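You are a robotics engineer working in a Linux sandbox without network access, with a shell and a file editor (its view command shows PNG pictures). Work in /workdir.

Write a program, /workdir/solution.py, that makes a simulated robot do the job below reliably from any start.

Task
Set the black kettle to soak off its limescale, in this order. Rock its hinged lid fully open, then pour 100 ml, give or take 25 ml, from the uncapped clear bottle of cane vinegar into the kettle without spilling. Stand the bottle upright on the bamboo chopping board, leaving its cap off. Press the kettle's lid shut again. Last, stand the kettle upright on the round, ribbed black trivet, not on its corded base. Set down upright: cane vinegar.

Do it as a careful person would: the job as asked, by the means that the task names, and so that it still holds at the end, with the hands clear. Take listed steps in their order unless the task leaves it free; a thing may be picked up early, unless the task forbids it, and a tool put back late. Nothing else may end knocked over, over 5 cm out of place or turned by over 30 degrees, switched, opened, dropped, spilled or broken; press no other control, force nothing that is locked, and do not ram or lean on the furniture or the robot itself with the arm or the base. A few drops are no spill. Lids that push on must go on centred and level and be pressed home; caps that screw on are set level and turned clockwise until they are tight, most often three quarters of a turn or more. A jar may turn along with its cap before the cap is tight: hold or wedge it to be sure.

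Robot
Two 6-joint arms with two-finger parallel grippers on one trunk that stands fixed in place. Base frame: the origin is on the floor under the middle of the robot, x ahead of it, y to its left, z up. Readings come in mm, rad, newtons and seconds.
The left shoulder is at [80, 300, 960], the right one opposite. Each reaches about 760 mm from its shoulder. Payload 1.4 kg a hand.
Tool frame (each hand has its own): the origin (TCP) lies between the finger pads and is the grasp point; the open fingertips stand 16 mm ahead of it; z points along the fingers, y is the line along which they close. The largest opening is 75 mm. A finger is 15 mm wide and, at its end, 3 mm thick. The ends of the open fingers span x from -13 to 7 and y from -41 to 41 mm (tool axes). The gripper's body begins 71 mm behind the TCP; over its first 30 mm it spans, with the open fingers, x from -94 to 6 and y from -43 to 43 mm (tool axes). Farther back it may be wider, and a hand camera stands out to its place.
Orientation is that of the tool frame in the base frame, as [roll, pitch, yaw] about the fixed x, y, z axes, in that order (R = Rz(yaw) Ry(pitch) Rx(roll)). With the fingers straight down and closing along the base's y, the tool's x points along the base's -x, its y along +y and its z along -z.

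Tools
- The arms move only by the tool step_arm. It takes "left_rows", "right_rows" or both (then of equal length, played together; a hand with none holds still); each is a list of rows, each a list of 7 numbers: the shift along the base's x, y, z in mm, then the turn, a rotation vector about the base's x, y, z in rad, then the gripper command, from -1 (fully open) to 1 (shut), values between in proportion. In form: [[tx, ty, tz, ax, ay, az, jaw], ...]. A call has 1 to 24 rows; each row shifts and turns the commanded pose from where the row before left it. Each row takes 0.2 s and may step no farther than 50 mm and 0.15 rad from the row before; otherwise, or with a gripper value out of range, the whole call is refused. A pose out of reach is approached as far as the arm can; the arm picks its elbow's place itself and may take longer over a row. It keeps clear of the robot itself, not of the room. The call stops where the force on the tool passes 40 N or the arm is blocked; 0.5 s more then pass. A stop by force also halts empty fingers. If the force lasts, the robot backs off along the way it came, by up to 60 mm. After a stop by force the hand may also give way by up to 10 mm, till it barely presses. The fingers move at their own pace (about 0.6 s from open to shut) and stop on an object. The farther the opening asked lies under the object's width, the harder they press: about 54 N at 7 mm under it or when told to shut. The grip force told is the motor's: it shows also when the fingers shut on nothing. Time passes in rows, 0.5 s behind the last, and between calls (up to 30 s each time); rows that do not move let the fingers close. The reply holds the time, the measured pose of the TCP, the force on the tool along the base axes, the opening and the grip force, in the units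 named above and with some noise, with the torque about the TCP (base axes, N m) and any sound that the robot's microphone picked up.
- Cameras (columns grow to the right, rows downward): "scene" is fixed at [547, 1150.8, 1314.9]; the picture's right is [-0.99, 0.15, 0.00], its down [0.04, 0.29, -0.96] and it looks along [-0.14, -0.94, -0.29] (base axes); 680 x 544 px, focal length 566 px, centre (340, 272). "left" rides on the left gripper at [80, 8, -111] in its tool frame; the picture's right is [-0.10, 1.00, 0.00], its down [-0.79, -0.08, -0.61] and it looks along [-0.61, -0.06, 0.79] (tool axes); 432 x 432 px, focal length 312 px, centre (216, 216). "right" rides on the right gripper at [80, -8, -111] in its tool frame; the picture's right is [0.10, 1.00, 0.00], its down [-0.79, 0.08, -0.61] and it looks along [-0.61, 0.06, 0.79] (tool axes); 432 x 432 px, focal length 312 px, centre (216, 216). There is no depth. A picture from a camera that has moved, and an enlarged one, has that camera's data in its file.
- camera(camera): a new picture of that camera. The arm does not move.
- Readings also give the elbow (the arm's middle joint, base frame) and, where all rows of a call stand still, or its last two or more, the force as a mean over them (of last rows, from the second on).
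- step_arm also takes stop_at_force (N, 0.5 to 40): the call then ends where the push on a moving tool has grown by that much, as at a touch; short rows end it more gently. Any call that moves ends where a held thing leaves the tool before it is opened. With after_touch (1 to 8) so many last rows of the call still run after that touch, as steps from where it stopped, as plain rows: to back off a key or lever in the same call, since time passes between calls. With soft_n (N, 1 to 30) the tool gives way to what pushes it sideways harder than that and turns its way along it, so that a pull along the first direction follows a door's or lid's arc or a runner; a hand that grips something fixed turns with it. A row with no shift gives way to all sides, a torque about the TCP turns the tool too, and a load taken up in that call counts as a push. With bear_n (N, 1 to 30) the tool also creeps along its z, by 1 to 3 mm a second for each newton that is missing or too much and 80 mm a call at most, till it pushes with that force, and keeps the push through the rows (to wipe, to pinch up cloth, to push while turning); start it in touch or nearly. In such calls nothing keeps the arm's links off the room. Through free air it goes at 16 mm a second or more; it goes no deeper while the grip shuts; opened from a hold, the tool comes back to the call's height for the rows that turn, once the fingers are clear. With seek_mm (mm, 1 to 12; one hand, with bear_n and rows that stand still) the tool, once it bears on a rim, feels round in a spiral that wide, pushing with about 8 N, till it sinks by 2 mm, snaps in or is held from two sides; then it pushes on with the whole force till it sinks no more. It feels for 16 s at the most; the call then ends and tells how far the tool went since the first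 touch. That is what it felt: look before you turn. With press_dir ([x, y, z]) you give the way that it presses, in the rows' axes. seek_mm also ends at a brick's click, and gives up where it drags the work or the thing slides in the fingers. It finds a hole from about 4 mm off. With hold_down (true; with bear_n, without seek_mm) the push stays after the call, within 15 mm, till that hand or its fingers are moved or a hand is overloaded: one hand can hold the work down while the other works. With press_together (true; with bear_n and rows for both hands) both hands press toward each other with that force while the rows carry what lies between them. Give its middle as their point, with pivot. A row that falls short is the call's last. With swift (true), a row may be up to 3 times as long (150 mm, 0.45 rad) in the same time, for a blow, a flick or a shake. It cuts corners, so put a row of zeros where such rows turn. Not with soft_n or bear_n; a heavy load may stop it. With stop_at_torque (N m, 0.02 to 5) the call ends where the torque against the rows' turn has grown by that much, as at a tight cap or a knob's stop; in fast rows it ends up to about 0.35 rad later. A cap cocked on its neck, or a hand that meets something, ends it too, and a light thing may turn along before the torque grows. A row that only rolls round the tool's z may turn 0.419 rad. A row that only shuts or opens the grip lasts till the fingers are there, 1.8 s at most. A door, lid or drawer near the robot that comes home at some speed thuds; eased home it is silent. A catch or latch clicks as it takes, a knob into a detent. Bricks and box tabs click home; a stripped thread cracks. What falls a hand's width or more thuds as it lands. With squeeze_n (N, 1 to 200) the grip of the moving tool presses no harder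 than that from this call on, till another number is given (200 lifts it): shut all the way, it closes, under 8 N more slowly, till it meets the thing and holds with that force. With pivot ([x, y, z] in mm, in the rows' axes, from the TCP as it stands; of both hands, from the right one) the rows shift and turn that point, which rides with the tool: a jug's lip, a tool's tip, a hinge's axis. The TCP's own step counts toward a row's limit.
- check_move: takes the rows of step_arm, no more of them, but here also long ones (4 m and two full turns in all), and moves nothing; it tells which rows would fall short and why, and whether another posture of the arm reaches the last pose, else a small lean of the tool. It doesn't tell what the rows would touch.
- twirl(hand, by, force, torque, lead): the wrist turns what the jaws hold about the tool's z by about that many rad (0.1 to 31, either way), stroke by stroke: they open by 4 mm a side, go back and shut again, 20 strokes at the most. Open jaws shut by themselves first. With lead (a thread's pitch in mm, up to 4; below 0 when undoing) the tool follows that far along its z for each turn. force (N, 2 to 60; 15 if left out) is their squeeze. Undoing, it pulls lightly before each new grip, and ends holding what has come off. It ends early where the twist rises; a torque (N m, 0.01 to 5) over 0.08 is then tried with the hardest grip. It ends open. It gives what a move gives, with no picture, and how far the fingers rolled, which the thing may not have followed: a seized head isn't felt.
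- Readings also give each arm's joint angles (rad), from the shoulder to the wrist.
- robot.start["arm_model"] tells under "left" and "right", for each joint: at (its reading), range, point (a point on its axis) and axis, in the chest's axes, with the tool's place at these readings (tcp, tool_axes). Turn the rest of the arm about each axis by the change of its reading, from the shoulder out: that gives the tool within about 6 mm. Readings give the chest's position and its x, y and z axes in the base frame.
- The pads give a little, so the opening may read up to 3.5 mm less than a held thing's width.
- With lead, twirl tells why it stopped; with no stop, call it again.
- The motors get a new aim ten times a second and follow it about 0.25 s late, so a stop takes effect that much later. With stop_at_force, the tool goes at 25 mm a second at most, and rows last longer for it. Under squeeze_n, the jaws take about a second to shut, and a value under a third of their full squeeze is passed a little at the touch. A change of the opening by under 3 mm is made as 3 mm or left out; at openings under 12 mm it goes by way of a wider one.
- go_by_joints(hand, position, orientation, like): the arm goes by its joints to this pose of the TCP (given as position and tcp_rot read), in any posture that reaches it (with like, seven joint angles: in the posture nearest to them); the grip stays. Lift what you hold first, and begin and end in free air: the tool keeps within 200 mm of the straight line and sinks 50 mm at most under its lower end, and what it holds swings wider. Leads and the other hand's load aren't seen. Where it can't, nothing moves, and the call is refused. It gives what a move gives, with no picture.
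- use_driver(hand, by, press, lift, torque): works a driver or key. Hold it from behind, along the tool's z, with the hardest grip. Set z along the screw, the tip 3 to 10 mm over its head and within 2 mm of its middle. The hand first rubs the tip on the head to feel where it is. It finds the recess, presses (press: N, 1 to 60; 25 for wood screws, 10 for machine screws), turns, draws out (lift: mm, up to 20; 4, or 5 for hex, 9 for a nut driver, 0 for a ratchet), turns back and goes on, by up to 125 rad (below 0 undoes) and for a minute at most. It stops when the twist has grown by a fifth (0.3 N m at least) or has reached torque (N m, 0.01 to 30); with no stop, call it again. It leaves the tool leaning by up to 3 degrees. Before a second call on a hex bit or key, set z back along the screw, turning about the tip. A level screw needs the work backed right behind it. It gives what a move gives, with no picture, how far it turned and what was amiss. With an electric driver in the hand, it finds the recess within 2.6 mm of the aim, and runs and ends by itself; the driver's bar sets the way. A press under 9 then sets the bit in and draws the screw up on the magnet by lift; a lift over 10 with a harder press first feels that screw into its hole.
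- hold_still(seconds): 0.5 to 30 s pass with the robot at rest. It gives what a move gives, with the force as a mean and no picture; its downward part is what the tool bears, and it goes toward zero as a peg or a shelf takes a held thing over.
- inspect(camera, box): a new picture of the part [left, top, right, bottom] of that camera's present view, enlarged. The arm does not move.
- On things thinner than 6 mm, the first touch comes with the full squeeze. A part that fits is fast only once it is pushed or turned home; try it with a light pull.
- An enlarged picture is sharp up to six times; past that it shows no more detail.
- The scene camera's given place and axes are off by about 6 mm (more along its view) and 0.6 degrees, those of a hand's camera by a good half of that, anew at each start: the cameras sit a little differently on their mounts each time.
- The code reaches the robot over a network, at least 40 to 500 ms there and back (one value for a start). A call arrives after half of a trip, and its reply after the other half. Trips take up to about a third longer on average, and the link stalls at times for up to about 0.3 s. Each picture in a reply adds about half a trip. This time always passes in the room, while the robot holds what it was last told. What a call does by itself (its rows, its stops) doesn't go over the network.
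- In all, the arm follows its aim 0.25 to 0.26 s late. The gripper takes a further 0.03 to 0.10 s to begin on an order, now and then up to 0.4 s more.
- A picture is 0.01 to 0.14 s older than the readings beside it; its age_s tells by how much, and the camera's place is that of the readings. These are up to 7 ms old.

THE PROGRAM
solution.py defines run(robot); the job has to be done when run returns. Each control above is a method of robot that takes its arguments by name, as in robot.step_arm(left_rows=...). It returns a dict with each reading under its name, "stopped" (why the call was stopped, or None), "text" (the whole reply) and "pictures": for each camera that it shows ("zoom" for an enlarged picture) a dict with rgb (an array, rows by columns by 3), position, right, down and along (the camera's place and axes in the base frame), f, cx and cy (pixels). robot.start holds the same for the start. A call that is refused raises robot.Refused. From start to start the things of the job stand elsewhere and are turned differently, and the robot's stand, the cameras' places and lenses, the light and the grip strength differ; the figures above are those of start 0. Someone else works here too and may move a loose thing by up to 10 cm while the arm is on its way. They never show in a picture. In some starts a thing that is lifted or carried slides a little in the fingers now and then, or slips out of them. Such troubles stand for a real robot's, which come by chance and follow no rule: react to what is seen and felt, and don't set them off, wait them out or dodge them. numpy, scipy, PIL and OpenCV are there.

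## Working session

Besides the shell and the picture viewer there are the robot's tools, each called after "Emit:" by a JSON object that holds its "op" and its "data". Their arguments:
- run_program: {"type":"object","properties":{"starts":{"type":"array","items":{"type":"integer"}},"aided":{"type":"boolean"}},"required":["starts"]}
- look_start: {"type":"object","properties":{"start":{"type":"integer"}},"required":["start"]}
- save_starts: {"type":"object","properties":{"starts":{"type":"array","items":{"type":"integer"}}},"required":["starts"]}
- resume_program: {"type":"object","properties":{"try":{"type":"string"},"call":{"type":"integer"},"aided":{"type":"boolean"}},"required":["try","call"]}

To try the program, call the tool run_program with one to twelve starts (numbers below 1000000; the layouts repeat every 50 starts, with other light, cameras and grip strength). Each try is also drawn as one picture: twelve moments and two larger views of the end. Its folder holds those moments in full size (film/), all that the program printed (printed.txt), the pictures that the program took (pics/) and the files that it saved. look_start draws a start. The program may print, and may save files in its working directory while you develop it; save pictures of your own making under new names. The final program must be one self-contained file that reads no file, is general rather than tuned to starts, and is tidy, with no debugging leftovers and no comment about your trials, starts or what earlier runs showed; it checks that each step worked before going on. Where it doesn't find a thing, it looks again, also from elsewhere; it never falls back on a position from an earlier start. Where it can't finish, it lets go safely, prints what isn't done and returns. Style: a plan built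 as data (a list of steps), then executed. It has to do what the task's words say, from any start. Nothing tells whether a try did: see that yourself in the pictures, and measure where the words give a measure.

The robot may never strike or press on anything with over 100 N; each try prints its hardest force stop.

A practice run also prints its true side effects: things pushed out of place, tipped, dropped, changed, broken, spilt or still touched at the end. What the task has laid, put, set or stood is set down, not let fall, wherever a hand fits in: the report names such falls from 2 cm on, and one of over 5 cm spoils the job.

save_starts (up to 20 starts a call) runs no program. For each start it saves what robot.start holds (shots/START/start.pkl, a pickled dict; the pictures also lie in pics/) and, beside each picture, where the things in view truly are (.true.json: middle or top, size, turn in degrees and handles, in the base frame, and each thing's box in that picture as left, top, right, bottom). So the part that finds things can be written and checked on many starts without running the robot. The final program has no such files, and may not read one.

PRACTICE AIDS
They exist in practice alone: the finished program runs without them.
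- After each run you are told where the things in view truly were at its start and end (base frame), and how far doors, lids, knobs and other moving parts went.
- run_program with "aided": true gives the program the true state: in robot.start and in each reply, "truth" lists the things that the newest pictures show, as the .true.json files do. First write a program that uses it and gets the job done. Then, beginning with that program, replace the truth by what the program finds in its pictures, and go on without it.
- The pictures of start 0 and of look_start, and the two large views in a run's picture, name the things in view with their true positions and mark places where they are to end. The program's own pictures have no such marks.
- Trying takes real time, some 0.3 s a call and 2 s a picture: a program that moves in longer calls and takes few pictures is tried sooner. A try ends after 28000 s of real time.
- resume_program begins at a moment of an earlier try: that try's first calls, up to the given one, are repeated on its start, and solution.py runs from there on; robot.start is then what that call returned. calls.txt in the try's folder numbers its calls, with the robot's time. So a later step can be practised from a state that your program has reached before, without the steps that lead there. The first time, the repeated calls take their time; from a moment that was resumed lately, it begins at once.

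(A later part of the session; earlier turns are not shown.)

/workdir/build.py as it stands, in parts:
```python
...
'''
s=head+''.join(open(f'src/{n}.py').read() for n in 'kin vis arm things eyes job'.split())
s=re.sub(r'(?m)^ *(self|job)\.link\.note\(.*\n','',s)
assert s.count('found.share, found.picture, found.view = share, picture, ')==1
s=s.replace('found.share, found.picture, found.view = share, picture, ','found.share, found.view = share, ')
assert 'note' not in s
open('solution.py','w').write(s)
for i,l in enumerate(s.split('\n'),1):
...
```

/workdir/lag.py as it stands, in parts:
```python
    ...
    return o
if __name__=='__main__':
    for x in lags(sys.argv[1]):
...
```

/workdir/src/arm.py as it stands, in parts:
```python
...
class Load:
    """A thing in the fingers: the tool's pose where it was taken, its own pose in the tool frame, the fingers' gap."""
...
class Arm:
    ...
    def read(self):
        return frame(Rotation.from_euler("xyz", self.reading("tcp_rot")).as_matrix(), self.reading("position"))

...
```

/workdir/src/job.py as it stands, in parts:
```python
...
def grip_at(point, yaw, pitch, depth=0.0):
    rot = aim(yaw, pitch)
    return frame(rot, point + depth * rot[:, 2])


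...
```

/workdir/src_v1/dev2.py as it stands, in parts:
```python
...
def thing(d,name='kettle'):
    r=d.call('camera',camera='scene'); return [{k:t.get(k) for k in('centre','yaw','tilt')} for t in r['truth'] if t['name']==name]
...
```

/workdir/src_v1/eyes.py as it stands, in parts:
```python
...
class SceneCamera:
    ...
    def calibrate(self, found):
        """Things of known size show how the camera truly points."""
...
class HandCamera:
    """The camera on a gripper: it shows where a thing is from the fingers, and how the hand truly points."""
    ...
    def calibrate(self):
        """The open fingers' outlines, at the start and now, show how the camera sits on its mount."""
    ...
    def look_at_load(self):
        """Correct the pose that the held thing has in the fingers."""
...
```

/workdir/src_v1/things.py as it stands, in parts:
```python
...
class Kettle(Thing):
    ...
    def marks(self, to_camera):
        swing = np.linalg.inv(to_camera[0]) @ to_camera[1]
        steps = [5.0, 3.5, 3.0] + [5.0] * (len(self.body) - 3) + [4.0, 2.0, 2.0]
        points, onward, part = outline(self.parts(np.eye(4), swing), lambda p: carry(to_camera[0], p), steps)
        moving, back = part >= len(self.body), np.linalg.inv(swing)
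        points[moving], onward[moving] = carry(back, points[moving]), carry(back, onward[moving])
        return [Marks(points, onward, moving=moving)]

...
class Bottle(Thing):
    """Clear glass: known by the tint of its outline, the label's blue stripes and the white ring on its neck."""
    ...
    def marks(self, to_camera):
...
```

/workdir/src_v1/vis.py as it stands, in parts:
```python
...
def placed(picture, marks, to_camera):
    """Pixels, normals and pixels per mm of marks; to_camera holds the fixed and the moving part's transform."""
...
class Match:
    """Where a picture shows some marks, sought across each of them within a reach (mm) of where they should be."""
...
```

View /workdir/runs/050_start305/film.png

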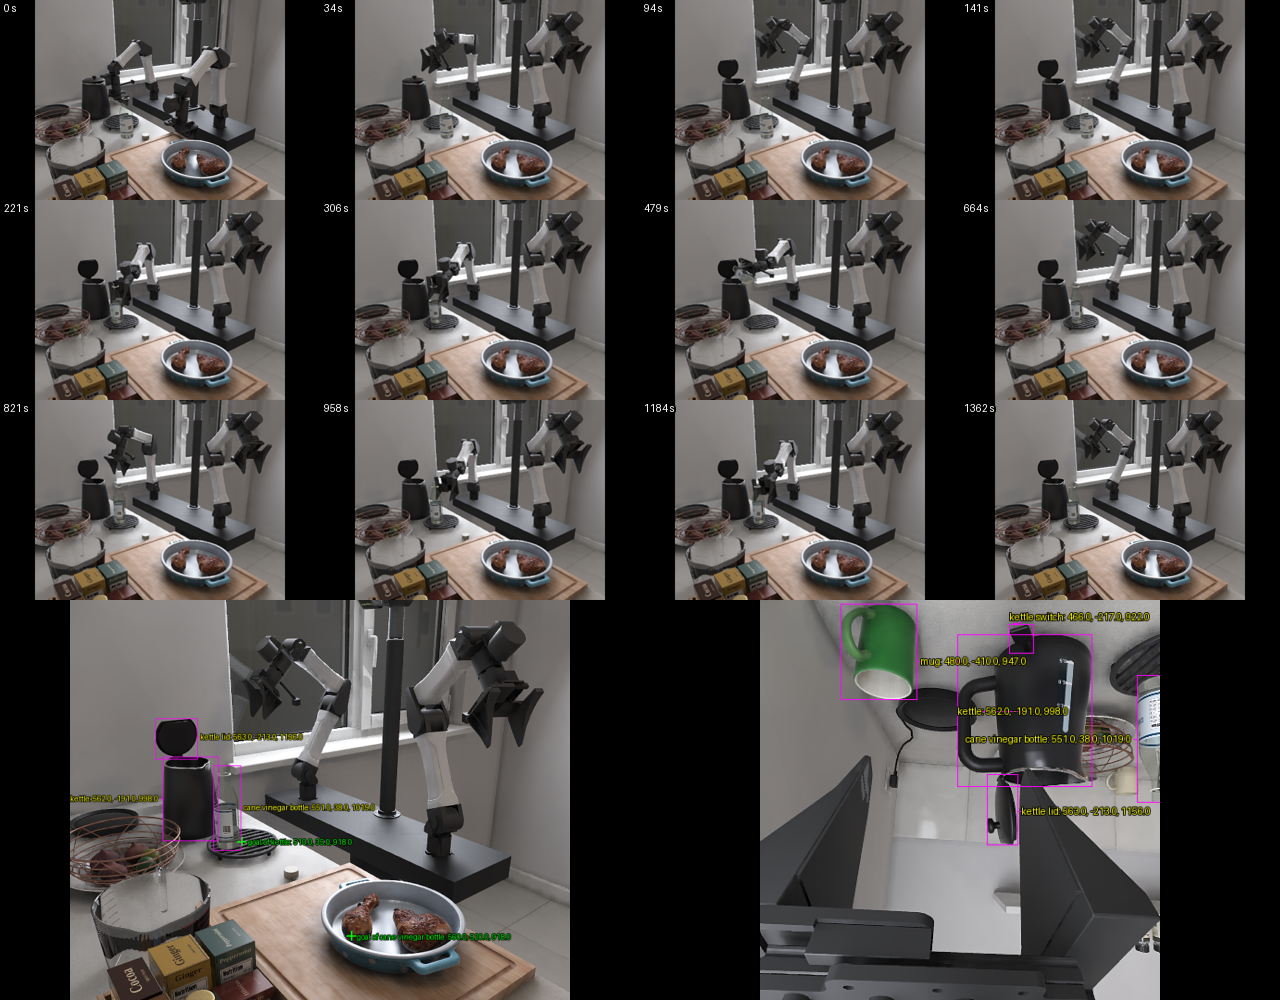

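```bash
cd /workdir && cat src/vis.py; sed -n 20,171p src/things.py
```

```text
# ---------------------------------------------------------------- pictures and model fitting

def frame(rot=np.eye(3), position=(0, 0, 0)):
    matrix = np.eye(4)
    matrix[:3, :3], matrix[:3, 3] = rot, position
    return matrix


def carry(matrix, points):
    return np.asarray(points) @ matrix[:3, :3].T + matrix[:3, 3]


def nudged(pose, step, about=(0, 0, 0)):
    """A pose shifted by step[:3] and turned by step[3:6] round one of its own points (world axes)."""
    rot, centre = turn(step[3:6]), carry(pose, about)
    return frame(rot, centre - rot @ centre + step[:3]) @ pose


def ring(radius, height, count=48, centre=(0, 0)):
    a = np.arange(count) * 2 * np.pi / count
    return np.c_[centre[0] + radius * np.cos(a), centre[1] + radius * np.sin(a), np.full(count, height)]


class Picture:
    """A picture with its camera's pose; 'layers' holds the maps that edges and lines are sought in."""

    MIXES = {"grey": (1, 1, 1), "blue": (-5.5, -0.5, 4.5), "glass": (4, -5, 4)}

    def __init__(self, data, pose=None):
        u, _, vt = np.linalg.svd(np.c_[data["right"], data["down"], data["along"]])
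        self.rgb, self.pose = data["rgb"], frame(u @ vt, data["position"]) if pose is None else pose
        self.f, self.centre = data["f"], np.array([data["cx"] - 0.5, data["cy"] - 0.5])
        self.seen = np.ones(self.rgb.shape[:2], np.float32)
        light = self.rgb.astype(np.float32) + 14
        light /= light.mean((0, 1))
        self.light = light / cv2.GaussianBlur(light.mean(2), (0, 0), 14)[..., None]
        self.layers = {}

    def layer(self, name, blur):
        if (name, blur) not in self.layers:
            self.layers[name, blur] = cv2.GaussianBlur(self.light @ np.float32(self.MIXES[name]) / 3, (0, 0), blur)
        return self.layers[name, blur]

    def pixels(self, local):
        return self.centre + self.f * local[..., :2] / np.maximum(local[..., 2:], 5.0)

    def project(self, points):
        return self.pixels(carry(np.linalg.inv(self.pose), points))

    def cover(self, parts):
        """Which pixels convex parts, given in the camera's axes, cover."""
        covered = np.zeros(self.seen.shape, np.uint8)
        for part in parts:
            cv2.fillConvexPoly(covered, cv2.convexHull(self.pixels(part).round().astype(np.int32)), 1)
        return covered > 0

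    def hide(self, parts):
        if parts:
            self.seen = self.seen * (1 - cv2.dilate(self.cover(parts).astype(np.uint8), np.ones((9, 9))))


def sample(image, pixels, border=cv2.BORDER_REPLICATE):
    flat = np.ascontiguousarray(pixels, np.float32).reshape(-1, 2)
    padded = np.zeros((len(flat) // 512 + 1, 512, 2), np.float32)
    padded.reshape(-1, 2)[:len(flat)] = flat
    values = cv2.remap(image, padded, None, cv2.INTER_LINEAR, borderMode=border)
    return values.reshape(-1, *image.shape[2:])[:len(flat)].reshape(*pixels.shape[:-1], *image.shape[2:])


def outline(parts, local_of, step):
    """Points on the joint outline of convex parts: (point, a point farther along it, part number).

    The outside lies to the same side of each pair. local_of takes a part's points to camera axes.
    """
    hulls, found = [], []
    for k, part in enumerate(parts):
        local = local_of(part)
        flat = (1000 * local[:, :2] / np.maximum(local[:, 2:], 5.0)).astype(np.float32)
        order = cv2.convexHull(flat, returnPoints=False)[:, 0]
        hulls.append(flat[order])
        corners = part[np.r_[order, order[0]]]
        run = np.r_[0, np.cumsum(np.linalg.norm(np.diff(corners, axis=0), axis=1))]
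        at = np.arange(step[k] / 2, run[-1], step[k])
        pair = [np.stack([np.interp(at + d, run, c, period=run[-1]) for c in corners.T], 1) for d in (0, 1.0, -1.0)]
        found.append(np.c_[pair[0], pair[0] + (pair[1] - pair[2]) / 2, np.full(len(at), k)])
    found = np.vstack(found)
    local = local_of(found[:, :3])
    flat, keep = 1000 * local[:, :2] / np.maximum(local[:, 2:], 5.0), local[:, 2] > 30
    for k, hull in enumerate(hulls):
        side = np.roll(hull, -1, 0) - hull
        side /= np.linalg.norm(side, axis=1, keepdims=True) + 1e-9
        offset = flat[:, None] - hull
        depth = (side[:, 0] * offset[..., 1] - side[:, 1] * offset[..., 0]).min(1)
        keep &= (found[:, 6] == k) | (depth < -200 / local[:, 2])
    return found[keep, :3], found[keep, 3:6], found[keep, 6].astype(int)


class Marks:
    """Model points to be matched: each is an edge (width 0) or a line of some width (mm) in a layer."""

    def __init__(self, points, onward, layer="grey", width=0.0, contrast=0.5, moving=None, signed=True, weight=1.0):
        self.points, self.onward, self.layer, self.width, self.contrast = points, onward, layer, width, contrast
        self.signed, self.weight = signed, weight
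        self.moving = np.zeros(len(points), bool) if moving is None else moving


def evidence(picture, marks, pixels, normals, width, blur):
    """How well each pixel shows the mark: 1 for the expected contrast or more, 0 for none."""
    image = picture.layer(marks.layer, blur)
    if marks.width:
        out = normals * (0.5 * width + 1.2 * blur + 0.4)
        middle = sample(image, pixels)
        rise = np.minimum(middle - sample(image, pixels + out), middle - sample(image, pixels - out))
    else:
        out = normals * (1.2 * blur)
        rise = sample(image, pixels + out) - sample(image, pixels - out)
    return (rise if marks.signed else np.abs(rise)) / marks.contrast


def placed(picture, marks, to_camera):
    """Pixels, normals and pixels per mm of marks; to_camera holds the fixed and the moving part's transform."""
    both = np.stack([marks.points, marks.onward])
    local = np.where(marks.moving[:, None], carry(to_camera[1], both), carry(to_camera[0], both))
    here, there = picture.pixels(local)
    along = there - here
    along /= np.linalg.norm(along, axis=1, keepdims=True) + 1e-9
    return here, np.c_[along[:, 1], -along[:, 0]], picture.f / np.maximum(local[0, :, 2], 5.0)


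class Match:
    """Where a picture shows some marks, sought across each of them within a reach (mm) of where they should be."""

    def __init__(self, picture, marks, to_camera, reach):
        pixels, normals, scale = placed(picture, marks, to_camera)
        span = max(2.0, reach * np.median(scale))
        shifts = np.linspace(-span, span, 2 * int(np.ceil(span * 2)) + 1)
        probes = pixels[:, None] + shifts[:, None] * normals[:, None]
        seen = sample(picture.seen, probes, cv2.BORDER_CONSTANT) > 0.99
        score = seen * evidence(picture, marks, probes, normals[:, None], (marks.width * scale)[:, None, None], 0.9)
        peak, inner = np.zeros_like(score), score[:, 1:-1]
        peak[:, 1:-1] = (inner >= score[:, :-2]) & (inner > score[:, 2:]) & seen[:, 2:] & seen[:, :-2]
        best = np.argmax(peak * np.tanh(np.maximum(score, 0)) * (1 - 0.5 * (shifts / span) ** 2), 1)
        best, rows = np.clip(best, 1, len(shifts) - 2), np.arange(len(best))
        a, b, c = (score[rows, best + d] for d in (-1, 0, 1))
        offset = shifts[best] + (shifts[1] - shifts[0]) * np.clip(0.5 * (a - c) / (a - 2 * b + c - 1e-9), -1, 1)
        self.picture, self.marks, self.normals = picture, marks, normals
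        self.pixels = pixels + offset[:, None] * normals
        self.weight = peak[rows, best] * np.clip(b, 0, 1) * (b > 0.25)
        self.span, self.noise = np.full(len(best), span), np.hypot(0.6, 0.6 * scale)
        self.tried = seen[:, len(shifts) // 2].sum()
        self.hits = ((self.weight > 0) & (np.abs(offset) < np.maximum(1.2, 1.3 * scale))).sum()

    def misses(self, to_camera):
        return ((placed(self.picture, self.marks, to_camera)[0] - self.pixels) * self.normals).sum(1)


def fit(pictures, marks_of, pose_of, start, spread, reaches):
    """Robust least-squares fit of parameters to pictures, with a Gaussian prior round zero.

    pose_of(x) gives a thing's transforms to the camera, and marks_of(transforms) its marks. In each round the marks
    are sought within the next of the reaches (mm). Returns the parameters and the best picture's share of hits.
    """
    x, spread = np.array(start, float), np.asarray(spread, float)
    for reach in reaches:
        here = pose_of(x)
        all_marks = [marks for marks in marks_of(here) if len(marks.points)]
        if not all_marks:
            return x, 0.0
        by_picture = [[Match(picture, marks, here, reach) for marks in all_marks] for picture in pictures]
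        matches = sum(by_picture, [])

        def misses(to_camera):
            return np.concatenate([match.misses(to_camera) for match in matches])

        weight, noise, span = np.hstack([(match.weight, match.noise, match.span) for match in matches])
        miss, step = misses(here), np.zeros(len(x))
        slopes = np.stack([(misses(pose_of(x + 0.01 * d)) - miss) * 100 for d in np.diag(spread)], 1)
        for width in (1.0, 0.6, 0.4, 0.3):
            w = weight / noise ** 2 / (1 + ((miss + slopes @ step) / np.maximum(width * span, 0.6)) ** 2) ** 2
            normal = slopes.T @ (slopes * w[:, None]) + np.eye(len(x))
            step = -np.linalg.solve(normal, slopes.T @ (w * miss) + x / spread)
        x = x + step * spread
    return x, max(sum(m.hits for m in found) / max(sum(m.tried for m in found), 25) for found in by_picture)


def scan(picture, all_marks, to_camera, changes, blur):
    """The mean evidence for a thing's marks under each of many rigid changes, given in the camera's axes."""
    scores = []
    for marks in (marks for marks in all_marks if len(marks.points)):
        _, normals, scale = placed(picture, marks, to_camera)
        local = np.where(marks.moving[:, None], carry(to_camera[1], marks.points), carry(to_camera[0], marks.points))
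        local, parts = local.astype(np.float32), []
        for part in np.array_split(changes.astype(np.float32), len(changes) // 2000 + 1):
            pixels = picture.pixels(local @ part[:, :3, :3].transpose(0, 2, 1) + part[:, None, :3, 3])
            seen = sample(picture.seen, pixels, cv2.BORDER_CONSTANT)
            found = np.tanh(evidence(picture, marks, pixels, normals, (marks.width * scale)[:, None], blur))
            parts.append((seen * np.maximum(found, -0.3)).mean(1) / (0.5 + 0.5 * seen.mean(1)))
        scores.append(np.concatenate(parts))
    return np.average(scores, 0, [marks.weight for marks in all_marks if len(marks.points)])


class Thing:
    """Something that stands upright. Its origin is the middle of its foot; 'pose' is where it was last seen,
    and 'doubt' (mm) is 0 once a hand has looked at it there. A sighting has its pose in the camera's axes, 'view',
    and the 'share' of its marks that were found. 'taper' (mm) is how far the fingers' gap may change in one grip."""

    name, radius, middle, size, grain = "", 0.0, 0.0, 0.0, 0.0
    body, cover, has_front, least_share, taper = [], [], False, 0.45, 3.0

    def __init__(self):
        self.pose, self.lid, self.doubt = None, 0.0, 0.0
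        self.view, self.share = None, 0.0

    def at(self, pose, lid=0.0):
        other = copy.copy(self)
        other.pose, other.lid = pose, lid
        return other

    def place(self):
        return self.pose[:3, 3]

    def centre(self):
        return carry(self.pose, self.middle * Z)

    def stand(self, level):
        self.pose = frame(turn(self.yaw() * Z), (*self.pose[:2, 3], level))

    def yaw(self):
        return np.arctan2(self.pose[1, 0], self.pose[0, 0])

    def moved(self, x):
        return nudged(self.pose, np.r_[x[0], x[1], 0, 0, 0, x[2]])

    def seen_from(self, camera, x=np.zeros(4)):
        fixed = np.linalg.inv(camera) @ self.moved(x)
        return fixed, fixed @ lid_frame(self.lid + x[3])

    def parts(self, fixed, moving):
        return [carry(fixed, part) for part in self.body] + [carry(moving, part) for part in self.cover]

    def corners(self):
        return turned_part((self.radius, 0), (self.radius, 1.8 * self.middle), count=4)

    def genuine(self, picture):
        return True

    def posts(self):
        """Upright cylinders that enclose the thing: x, y, top, radius."""
        own = np.array(self.own_posts(), float)
        return np.c_[carry(self.pose, own[:, :3]), own[:, 3]]


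class Kettle(Thing):
    """Its x axis points to the handle, where the lid's hinge is too."""

    name, radius, middle, size, grain, has_front = "kettle", 70.0, 135.0, 190.0, 6.0, True

    def __init__(self):
        super().__init__()
        k = np.arange(160) + 0.5
        height, a = 1 - k / 80, k * np.pi * (3 - 5 ** 0.5)
        ball = 11.2 * np.c_[np.sqrt(1 - height ** 2) * np.cos(a), np.sqrt(1 - height ** 2) * np.sin(a), height]
        pot = turned_part((76, 0), (78.4, 2.5), (78.6, 14), (73.9, 65), (69.4, 105), (58.6, 195), count=64)
        spout = np.array([[-82.3, 2, 195], [-82.3, -2, 195], [-53, 27, 195], [-53, -27, 195], [-63, 0, 161],
                          [-56, 22, 170], [-56, -22, 170]])
        lever = np.array([SWITCH * r + np.cross(Z, SWITCH) * s + Z * z
                          for r in (97, 122) for s in (-11, 11) for z in (19.5, 25.5)])
        dome = turned_part((58.6, 197.5), (58.6, 200.8), (50, 204.4), (23, 208.4), (8, 210.3))
        dome[:, 0] = np.maximum(dome[:, 0], -38)
        cap = turned_part((7, 217), (11.5, 219), (12.5, 222), (11.4, 224.8), (7, 226.7), count=24, centre=KNOB[:2])
        stem = turned_part((5.1, 207), (5.1, 219), count=16, centre=KNOB[:2])
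        self.body = [pot, spout, lever] + [np.vstack([a + ball, b + ball]) for a, b in zip(HANDLE, HANDLE[1:])]
        self.cover = [dome, cap, stem]

    def marks(self, to_camera):
        swing = np.linalg.inv(to_camera[0]) @ to_camera[1]
        steps = [5.0, 3.5, 3.0] + [5.0] * (len(self.body) - 3) + [4.0, 2.0, 2.0]
        points, onward, part = outline(self.parts(np.eye(4), swing), lambda p: carry(to_camera[0], p), steps)
        moving, back = part >= len(self.body), np.linalg.inv(swing)
        points[moving], onward[moving] = carry(back, points[moving]), carry(back, onward[moving])
        return [Marks(points, onward, moving=moving)]

    def round_marks(self, to_camera):
        points, onward, _ = outline([self.body[0]], lambda p: carry(to_camera[0], p), [7.0])
        return [Marks(points, onward)]

    def own_posts(self):
        lid = carry(lid_frame(self.lid), np.vstack([ring(46, 204, 10), [[0, 0, 205]]]))
        return [[0, 0, 200, 62], [0, 0, 150, 69], [0, 0, 80, 78], [-68, 0, 196, 15], [75, 0, 192, 12],
                [98, 0, 193, 12], [118, 0, 178, 13], [126, 0, 135, 12], [*(110 * SWITCH[:2]), 27, 17],
                [*carry(lid_frame(self.lid), KNOB + 5 * Z), 12], *[[*(p + 13 * np.sin(self.lid) * Z), 13] for p in lid]]


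class Bottle(Thing):
    """Clear glass: known by the tint of its outline, the label's blue stripes and the white ring on its neck."""

    name, radius, middle, size, grain, least_share, taper = "bottle", 25.0, 100.0, 135.0, 3.0, 0.36, 6.0

    def __init__(self):
        super().__init__()
        self.body = [turned_part((26, 0), (29, 4), (29, 116), (27.2, 126), (22.9, 140), (13.7, 166)),
                     turned_part((13.1, 160), (13.1, LIP))]

    def marks(self, to_camera):
        points, onward, _ = outline(self.body, lambda p: carry(to_camera[0], p), [3.5, 3.5])
        label = (points[:, 2] > 25) & (points[:, 2] < 105)
        glass = ~label & (np.abs(points[:, 2] - 183) > 5)
        found = [Marks(points[glass], onward[glass], "glass", contrast=0.14),
                 Marks(points[label][::2], onward[label][::2], contrast=0.35, signed=False, weight=0.4)]
        eye = np.linalg.inv(to_camera[0])[:3, 3]
        for radius, height, layer, width, contrast, arcs in ((29.2, 98.8, "blue", 3.4, 0.45, (0, np.pi)),
                                                             (29.2, 31.4, "blue", 3.4, 0.45, (0,)),
                                                             (15.8, 183.0, "grey", 2.5, 0.3, (0,))):
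            a = np.concatenate([arc + np.linspace(-1.15, 1.15, 17) for arc in arcs]) + np.arctan2(eye[1], eye[0])
            arc, ahead = (np.c_[radius * np.cos(b), radius * np.sin(b), np.full(len(a), height)] for b in (a, a + 0.03))
            found.append(Marks(arc, ahead, layer, width, contrast, weight=len(arcs) * 0.8))
        return found

    round_marks = marks

    def own_posts(self):
        return [[0, 0, 135, 29], [0, 0, 160, 23], [0, 0, LIP, 16]]


class Trivet(Thing):
    """A dark ring, told from the kettle's corded base by its ribs."""

    name, radius, middle, size, grain = "trivet", 90.0, 12.0, 130.0, 5.0

    def marks(self, to_camera):
        hoop = turned_part((87.5, 10), (90, 12), (90, 16), (87.5, LEDGE), count=64)
        points, onward, _ = outline([hoop], lambda p: carry(to_camera[0], p), [5.0])
        return [Marks(points, onward, contrast=0.4)]

    round_marks = marks

    def genuine(self, picture):
        grid = np.mgrid[-64:65:2, -64:65:2].reshape(2, -1).T.astype(float)
        grid = grid[np.hypot(*grid.T) < 64]
        top = carry(self.view, np.c_[grid, np.full(len(grid), 15.0)])
        grey = sample(picture.layer("grey", 0.6), picture.pixels(top))
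        phases = np.array([heading(a)[:2] for a in np.arange(0, np.pi, 0.02)]) @ grid.T * 2 * np.pi / RIB_PITCH
        waves = [np.exp(1j * k * phases) @ (grey - grey.mean()) / len(grid) for k in (1, 2, 3, 4)]
        return np.linalg.norm(waves, axis=0).max() > 0.25 * grey.std()

    def landing(self):
        """Where to stand a thing on it: a little behind its middle, as a foot may hang over the counter's edge."""
        return self.place() + 18 * X + LEDGE * Z

    def own_posts(self):
        return [[0, 0, LEDGE, 90]]
```

```bash
cd /workdir && python3 - <<'E'
import cv2,numpy as np
r='runs/050_start305/pics/'
ns=(137,147,190,236,250,263,289,315,384,425,437,508)
ims=[cv2.putText(cv2.imread(r+'%03d_right.png'%n),str(n),(5,20),0,.7,(0,255,0),2) for n in ns]
cv2.imwrite('v.png',np.vstack([np.hstack(ims[i:i+4]) for i in (0,4,8)]))
E
```

```text
(no output)
```

View /workdir/v.png

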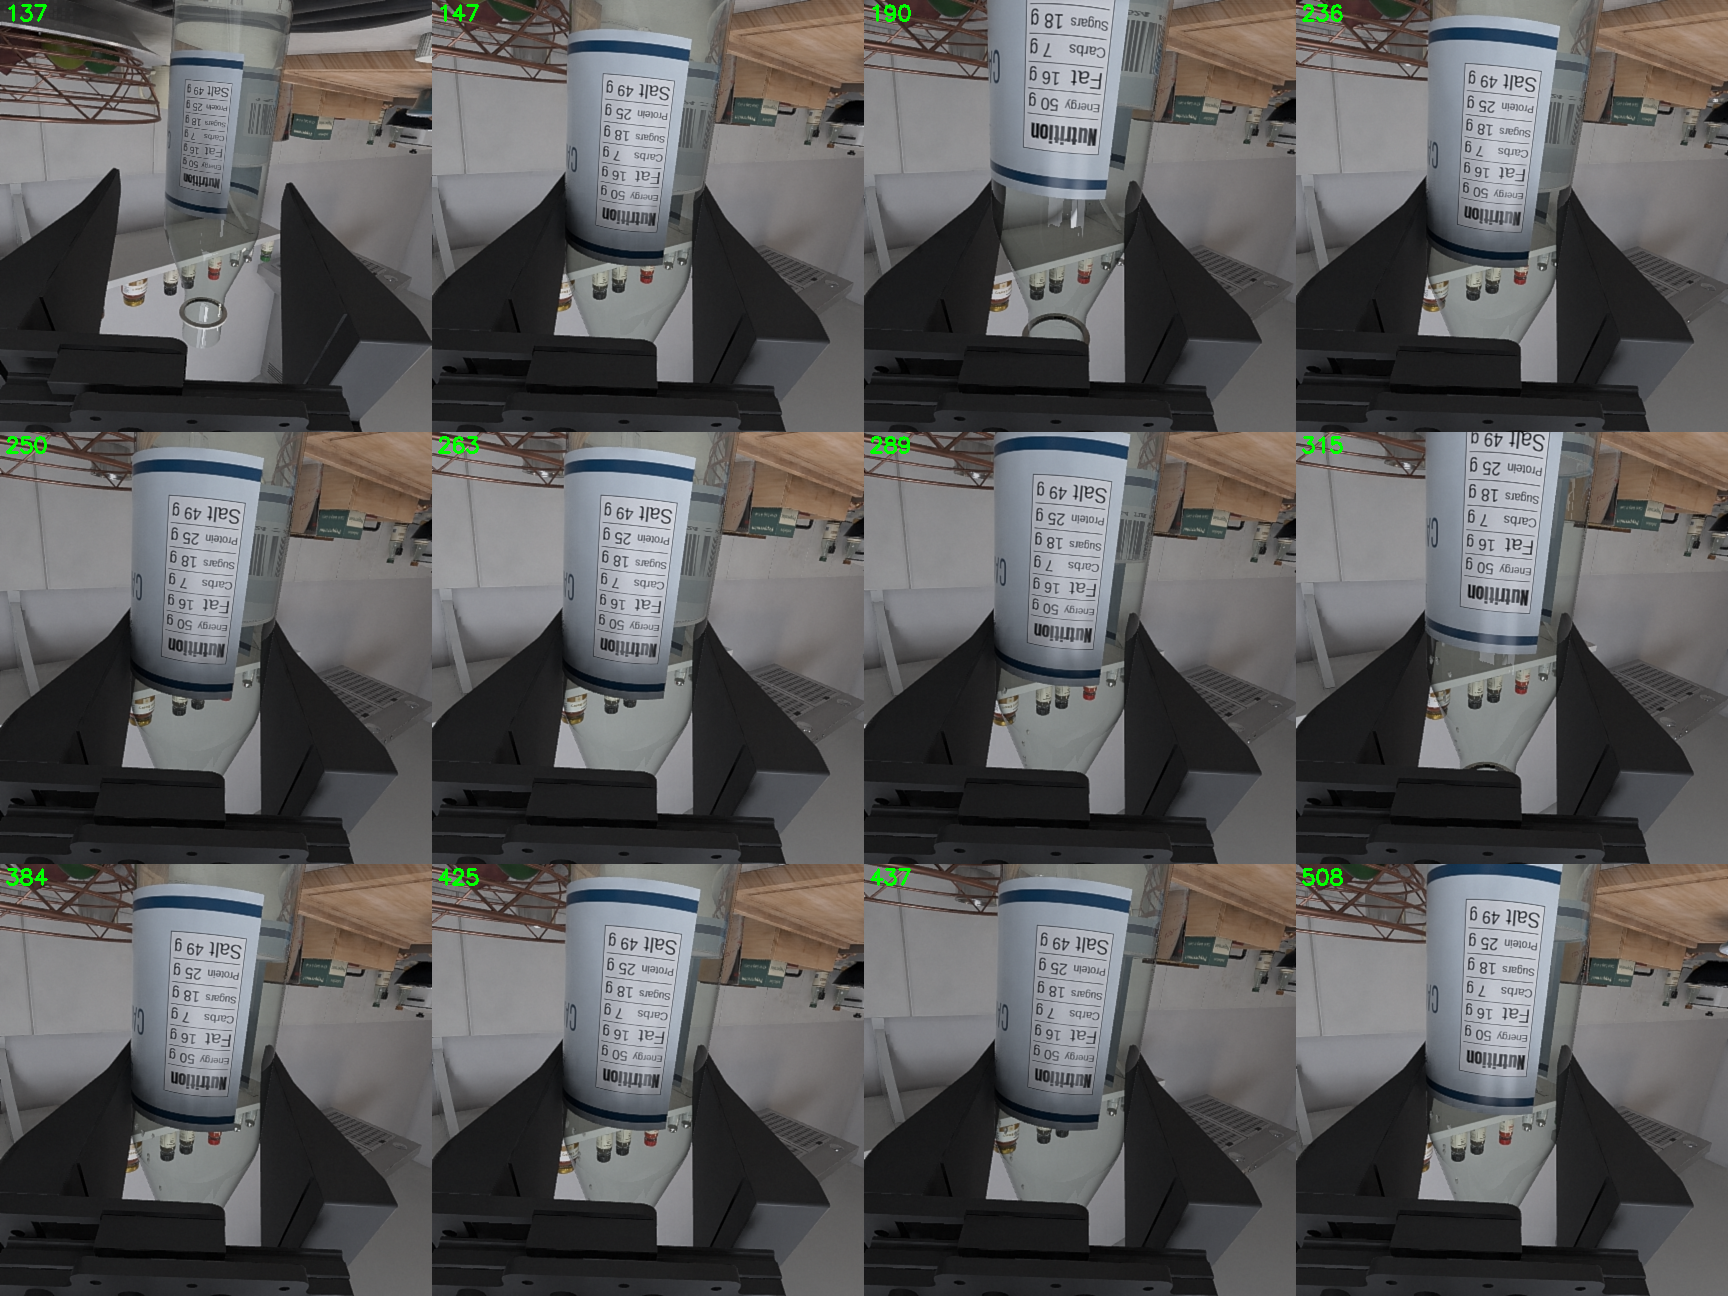

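```bash
cd /workdir && cat > seatlab.py <<'E'
import json,glob,os,sys
SRC=os.environ.get('SRC','src')
exec(''.join(open(f'{SRC}/{n}.py').read() for n in 'kin vis arm things eyes job'.split()))
np.set_printoptions(precision=2,suppress=True,linewidth=200)
def load(f):
    p=json.load(open(f[:-3]+'json')); p['rgb']=cv2.imread(f)[:,:,::-1].copy(); return p
class FL:
    def __init__(s,run,hand):
        fs=sorted(glob.glob(f'runs/{run}/pics/*_{hand}.png'),key=lambda f:int(os.path.basename(f).split('_')[0])); s.fs=fs
        s.start={'pictures':{hand:load(fs[0])}}; s.next=fs[1]; s.hand=hand
    def call(s,*a,**k): return {'pictures':{s.hand:load(s.next)}}
    def note(s,tag,*a): s.last=a
class FA:
    def __init__(s,hand): s.hand=hand; s.gap=56.
    def pose(s): return np.eye(4)
    def reading(s,n): return s.gap
def rig(run,hand):
    l=FL(run,hand); a=FA(hand); e=HandCamera(l,a); e.calibrate(); return l,a,e
def nominal(pitch=18,h=88,depth=2):
    return np.linalg.inv(grip_at(h*Z,0,pitch,depth))
def draw(pic,tc,thing,txt):
    im=cv2.resize((255*(pic.rgb/255.)**.75).astype(np.uint8),None,fx=1,fy=1)
    st=[]
    for m,c in zip(thing.marks(tc),[(255,0,0),(255,128,0),(255,255,0),(255,255,0),(255,0,255)]):
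        if len(m.points):
            M=Match(pic,m,tc,1.5); st.append((int(M.hits),int(M.tried)))
            for p,w in zip(placed(pic,m,tc)[0],M.weight): cv2.circle(im,tuple(int(round(v)) for v in np.clip(p,-999,2999)),2 if w>0 else 1,(0,255,0) if w>0 else c,-1)
    cv2.putText(im,txt,(5,20),0,.6,(255,255,0),2)
    return im[:,:,::-1].copy(),st
if __name__=='__main__':
    l,a,e=rig('050_start305','right'); ims=[]
    for n in (147,190,236,250,263,289,315,384,425,437,508,550):
        l.next=f'runs/050_start305/pics/{n}_right.png'; a.load=Load(Bottle(),np.eye(4),nominal(),56.)
        try: e.look_at_load()
        except Trouble: pass
        pic,tc,t,x,share=l.last; im,st=draw(pic,tc,t,'%d %.2f'%(n,share)); ims.append(im)
        print(n,'%.2f'%share,x[:3],np.degrees(x[3:]),st)
    cv2.imwrite('v.png',np.vstack([np.hstack(ims[i:i+4]) for i in (0,4,8)]))
E
python3 seatlab.py
```

```text
147 0.34 [ 0.84 -0.69  9.75] [-0.15  3.79  0.44] [(16, 27), (2, 14), (0, 28), (11, 17), (0, 0)]
190 0.45 [18.08 -0.99  0.18] [ 0.01 -1.11 -0.04] [(12, 13), (3, 16), (9, 23), (0, 2), (0, 0)]
236 0.37 [ 5.23 -1.74  3.58] [-0.12  4.44  0.34] [(10, 21), (1, 15), (0, 27), (13, 17), (0, 0)]
250 0.38 [ 5.42 -1.7   2.99] [-0.13  4.86  0.39] [(10, 21), (2, 15), (2, 27), (11, 17), (0, 0)]
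263 0.36 [ 5.43 -1.99  2.52] [-0.13  4.72  0.38] [(10, 20), (1, 15), (3, 26), (11, 17), (0, 0)]
289 0.43 [10.76 -1.23 -0.48] [-0.01  2.92 -0.01] [(6, 14), (4, 16), (6, 24), (14, 17), (0, 0)]
315 0.22 [36.61  0.21  7.83] [ 0.04  0.62 -0.1 ] [(11, 24), (3, 15), (2, 34), (0, 0), (0, 0)]
384 0.35 [ 3.15 -0.63  7.88] [-0.01  2.79 -0.01] [(13, 24), (2, 15), (0, 26), (12, 17), (0, 0)]
425 0.41 [ 5.81 -2.34  2.61] [-0.14  4.6   0.41] [(10, 20), (4, 16), (3, 26), (13, 17), (0, 0)]
437 0.33 [ 6.02 -1.57  2.89] [-0.16  5.18  0.52] [(9, 20), (2, 15), (3, 26), (11, 17), (0, 0)]
508 0.27 [27.28 -0.96  1.88] [-0.01  0.31  0.03] [(11, 18), (2, 17), (1, 25), (0, 0), (0, 0)]
550 0.34 [ 4.85 -0.96  6.59] [-0.01  2.94 -0.04] [(13, 22), (3, 15), (0, 26), (12, 17), (0, 0)]
```

View /workdir/v.png

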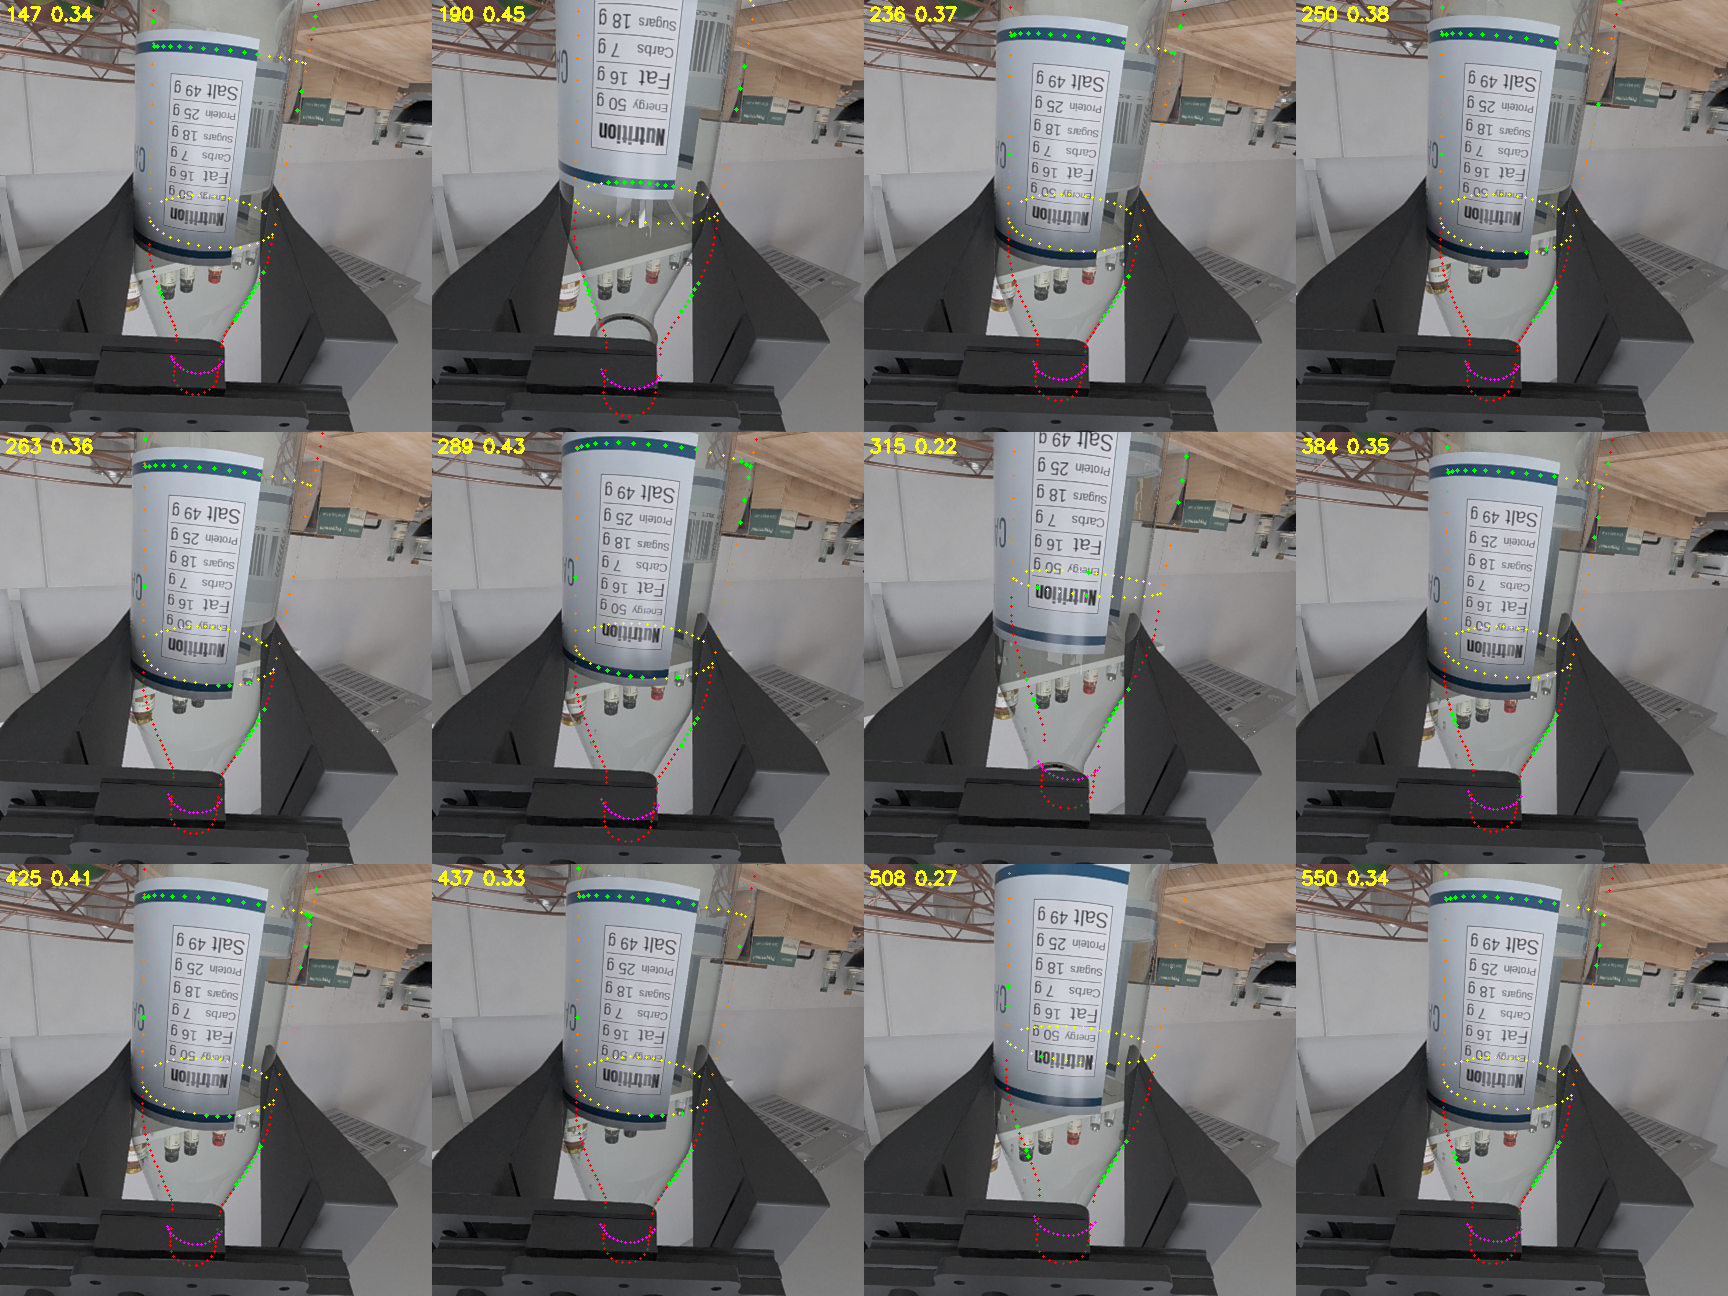

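```bash
cd /workdir && cat > callab.py <<'E'
exec(open('seatlab.py').read().split("if __name__")[0])
_fit=fit; LAST={}
def fit(*a):
    r=_fit(*a); LAST['r']=r; LAST['a']=a; return r
def show(run,hand):
    l,a,e=rig(run,hand); pics,mo,po=LAST['a'][:3]; x,share=LAST['r']; ims=[]
    for pic in pics:
        im=(255*(pic.rgb/255.)**.6).astype(np.uint8); tc=[np.linalg.inv(e.mount)]*2
        for m in mo(tc):
            M=Match(pic,m,tc,1.)
            for p,w in zip(placed(pic,m,tc)[0],M.weight): cv2.circle(im,tuple(int(round(v)) for v in p),1,(0,255,0) if w>0 else (255,0,0),-1)
        cv2.putText(im,'%s %s %.2f'%(run,hand,share),(5,20),0,.6,(255,255,0),2); ims.append(im[:,:,::-1])
    return ims,x,share
if __name__=='__main__':
    R=[]
    for d in sorted(glob.glob('runs/04[345]_*')+glob.glob('runs/05*')+glob.glob('runs/033*')):
        run=d[5:]
        for hand in ('right','left'):
            try: ims,x,share=show(run,hand)
            except Exception as ex: continue
            R.append((share,run,hand,x))
    X6=np.array([r[3] for r in R]); print(len(R),'sd',X6[:,:3].std(0),np.degrees(X6[:,3:]).std(0),'mean',X6[:,:3].mean(0))
    for share,run,hand,x in sorted(R,key=lambda r:r[0])[:14]: print('%.2f'%share,run,hand,x[:3],np.degrees(x[3:]))
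    print(np.percentile([r[0] for r in R],[10,25,50,75]))
    for share,run,hand,x in sorted(R,key=lambda r:-abs(r[3][:3]).max())[:6]: print('big %.2f'%share,run,hand,x[:3],np.degrees(x[3:]))
    W=[show('050_start305','right')[0]]+[show(r[1],r[2])[0] for r in sorted(R,key=lambda r:r[0])[:5]]
    ims=sum(W,[]); cv2.imwrite('v.png',np.vstack([np.hstack(ims[i:i+4]) for i in (0,4,8)]))
E
python3 callab.py
```

```text
104 sd [2.46 1.97 3.1 ] [0.14 0.09 0.11] mean [ 0.05  0.08 -0.37]
0.48 050_start305 right [-0.59  4.53 -0.54] [-0.03 -0.09 -0.11]
0.85 045_start43 right [ 3.32 -0.8  -2.49] [-0.12 -0.09  0.05]
0.93 033_start100 right [-0.93 -0.47 -1.99] [ 0.07 -0.11 -0.08]
0.93 045_start41 right [-0.37 -0.26  2.59] [-0.09  0.03  0.06]
0.93 050_start310 right [ 0.92 -0.54 -6.01] [-0.2   0.03  0.15]
0.94 033_start101 right [ 1.21 -0.09 -3.31] [ 0.08 -0.21 -0.09]
0.94 045_start43 left [ 3.89 -2.26 -2.79] [ 0.04 -0.03  0.09]
0.94 045_start44 right [ 2.27  0.4  -0.15] [-0.03 -0.11 -0.02]
0.94 050_start300 right [-5.13 -3.48  1.71] [ 0.17 -0.15  0.  ]
0.94 050_start301 right [-0.23  0.54  0.43] [-0.09 -0.1   0.06]
0.94 033_start113 right [ 3.68  0.92 -2.8 ] [ 0.24 -0.15 -0.22]
0.94 043_start20 right [-2.56 -3.24  3.92] [ 0.23  0.01 -0.11]
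0.94 043_start21 right [ 3.12 -1.9  -5.22] [-0.1  -0.19  0.04]
0.94 044_start30 right [-1.08  1.76 -3.28] [-0.03 -0.17 -0.07]
[0.94 0.95 0.96 0.96]
big 0.95 050_start344 right [-6.24  1.49  8.67] [ 0.21  0.03 -0.18]
big 0.95 044_start39 right [ 4.47 -0.91 -7.62] [-0.16 -0.13  0.12]
big 0.95 044_start31 left [ 5.07  2.6  -7.13] [ 0.   -0.14 -0.01]
big 0.93 050_start310 right [ 0.92 -0.54 -6.01] [-0.2   0.03  0.15]
big 0.95 045_start45 left [ 5.21 -1.14 -5.77] [ 0.16 -0.15 -0.06]
big 0.95 044_start32 left [-0.54 -1.7  -5.71] [ 0.01 -0.17  0.01]
```

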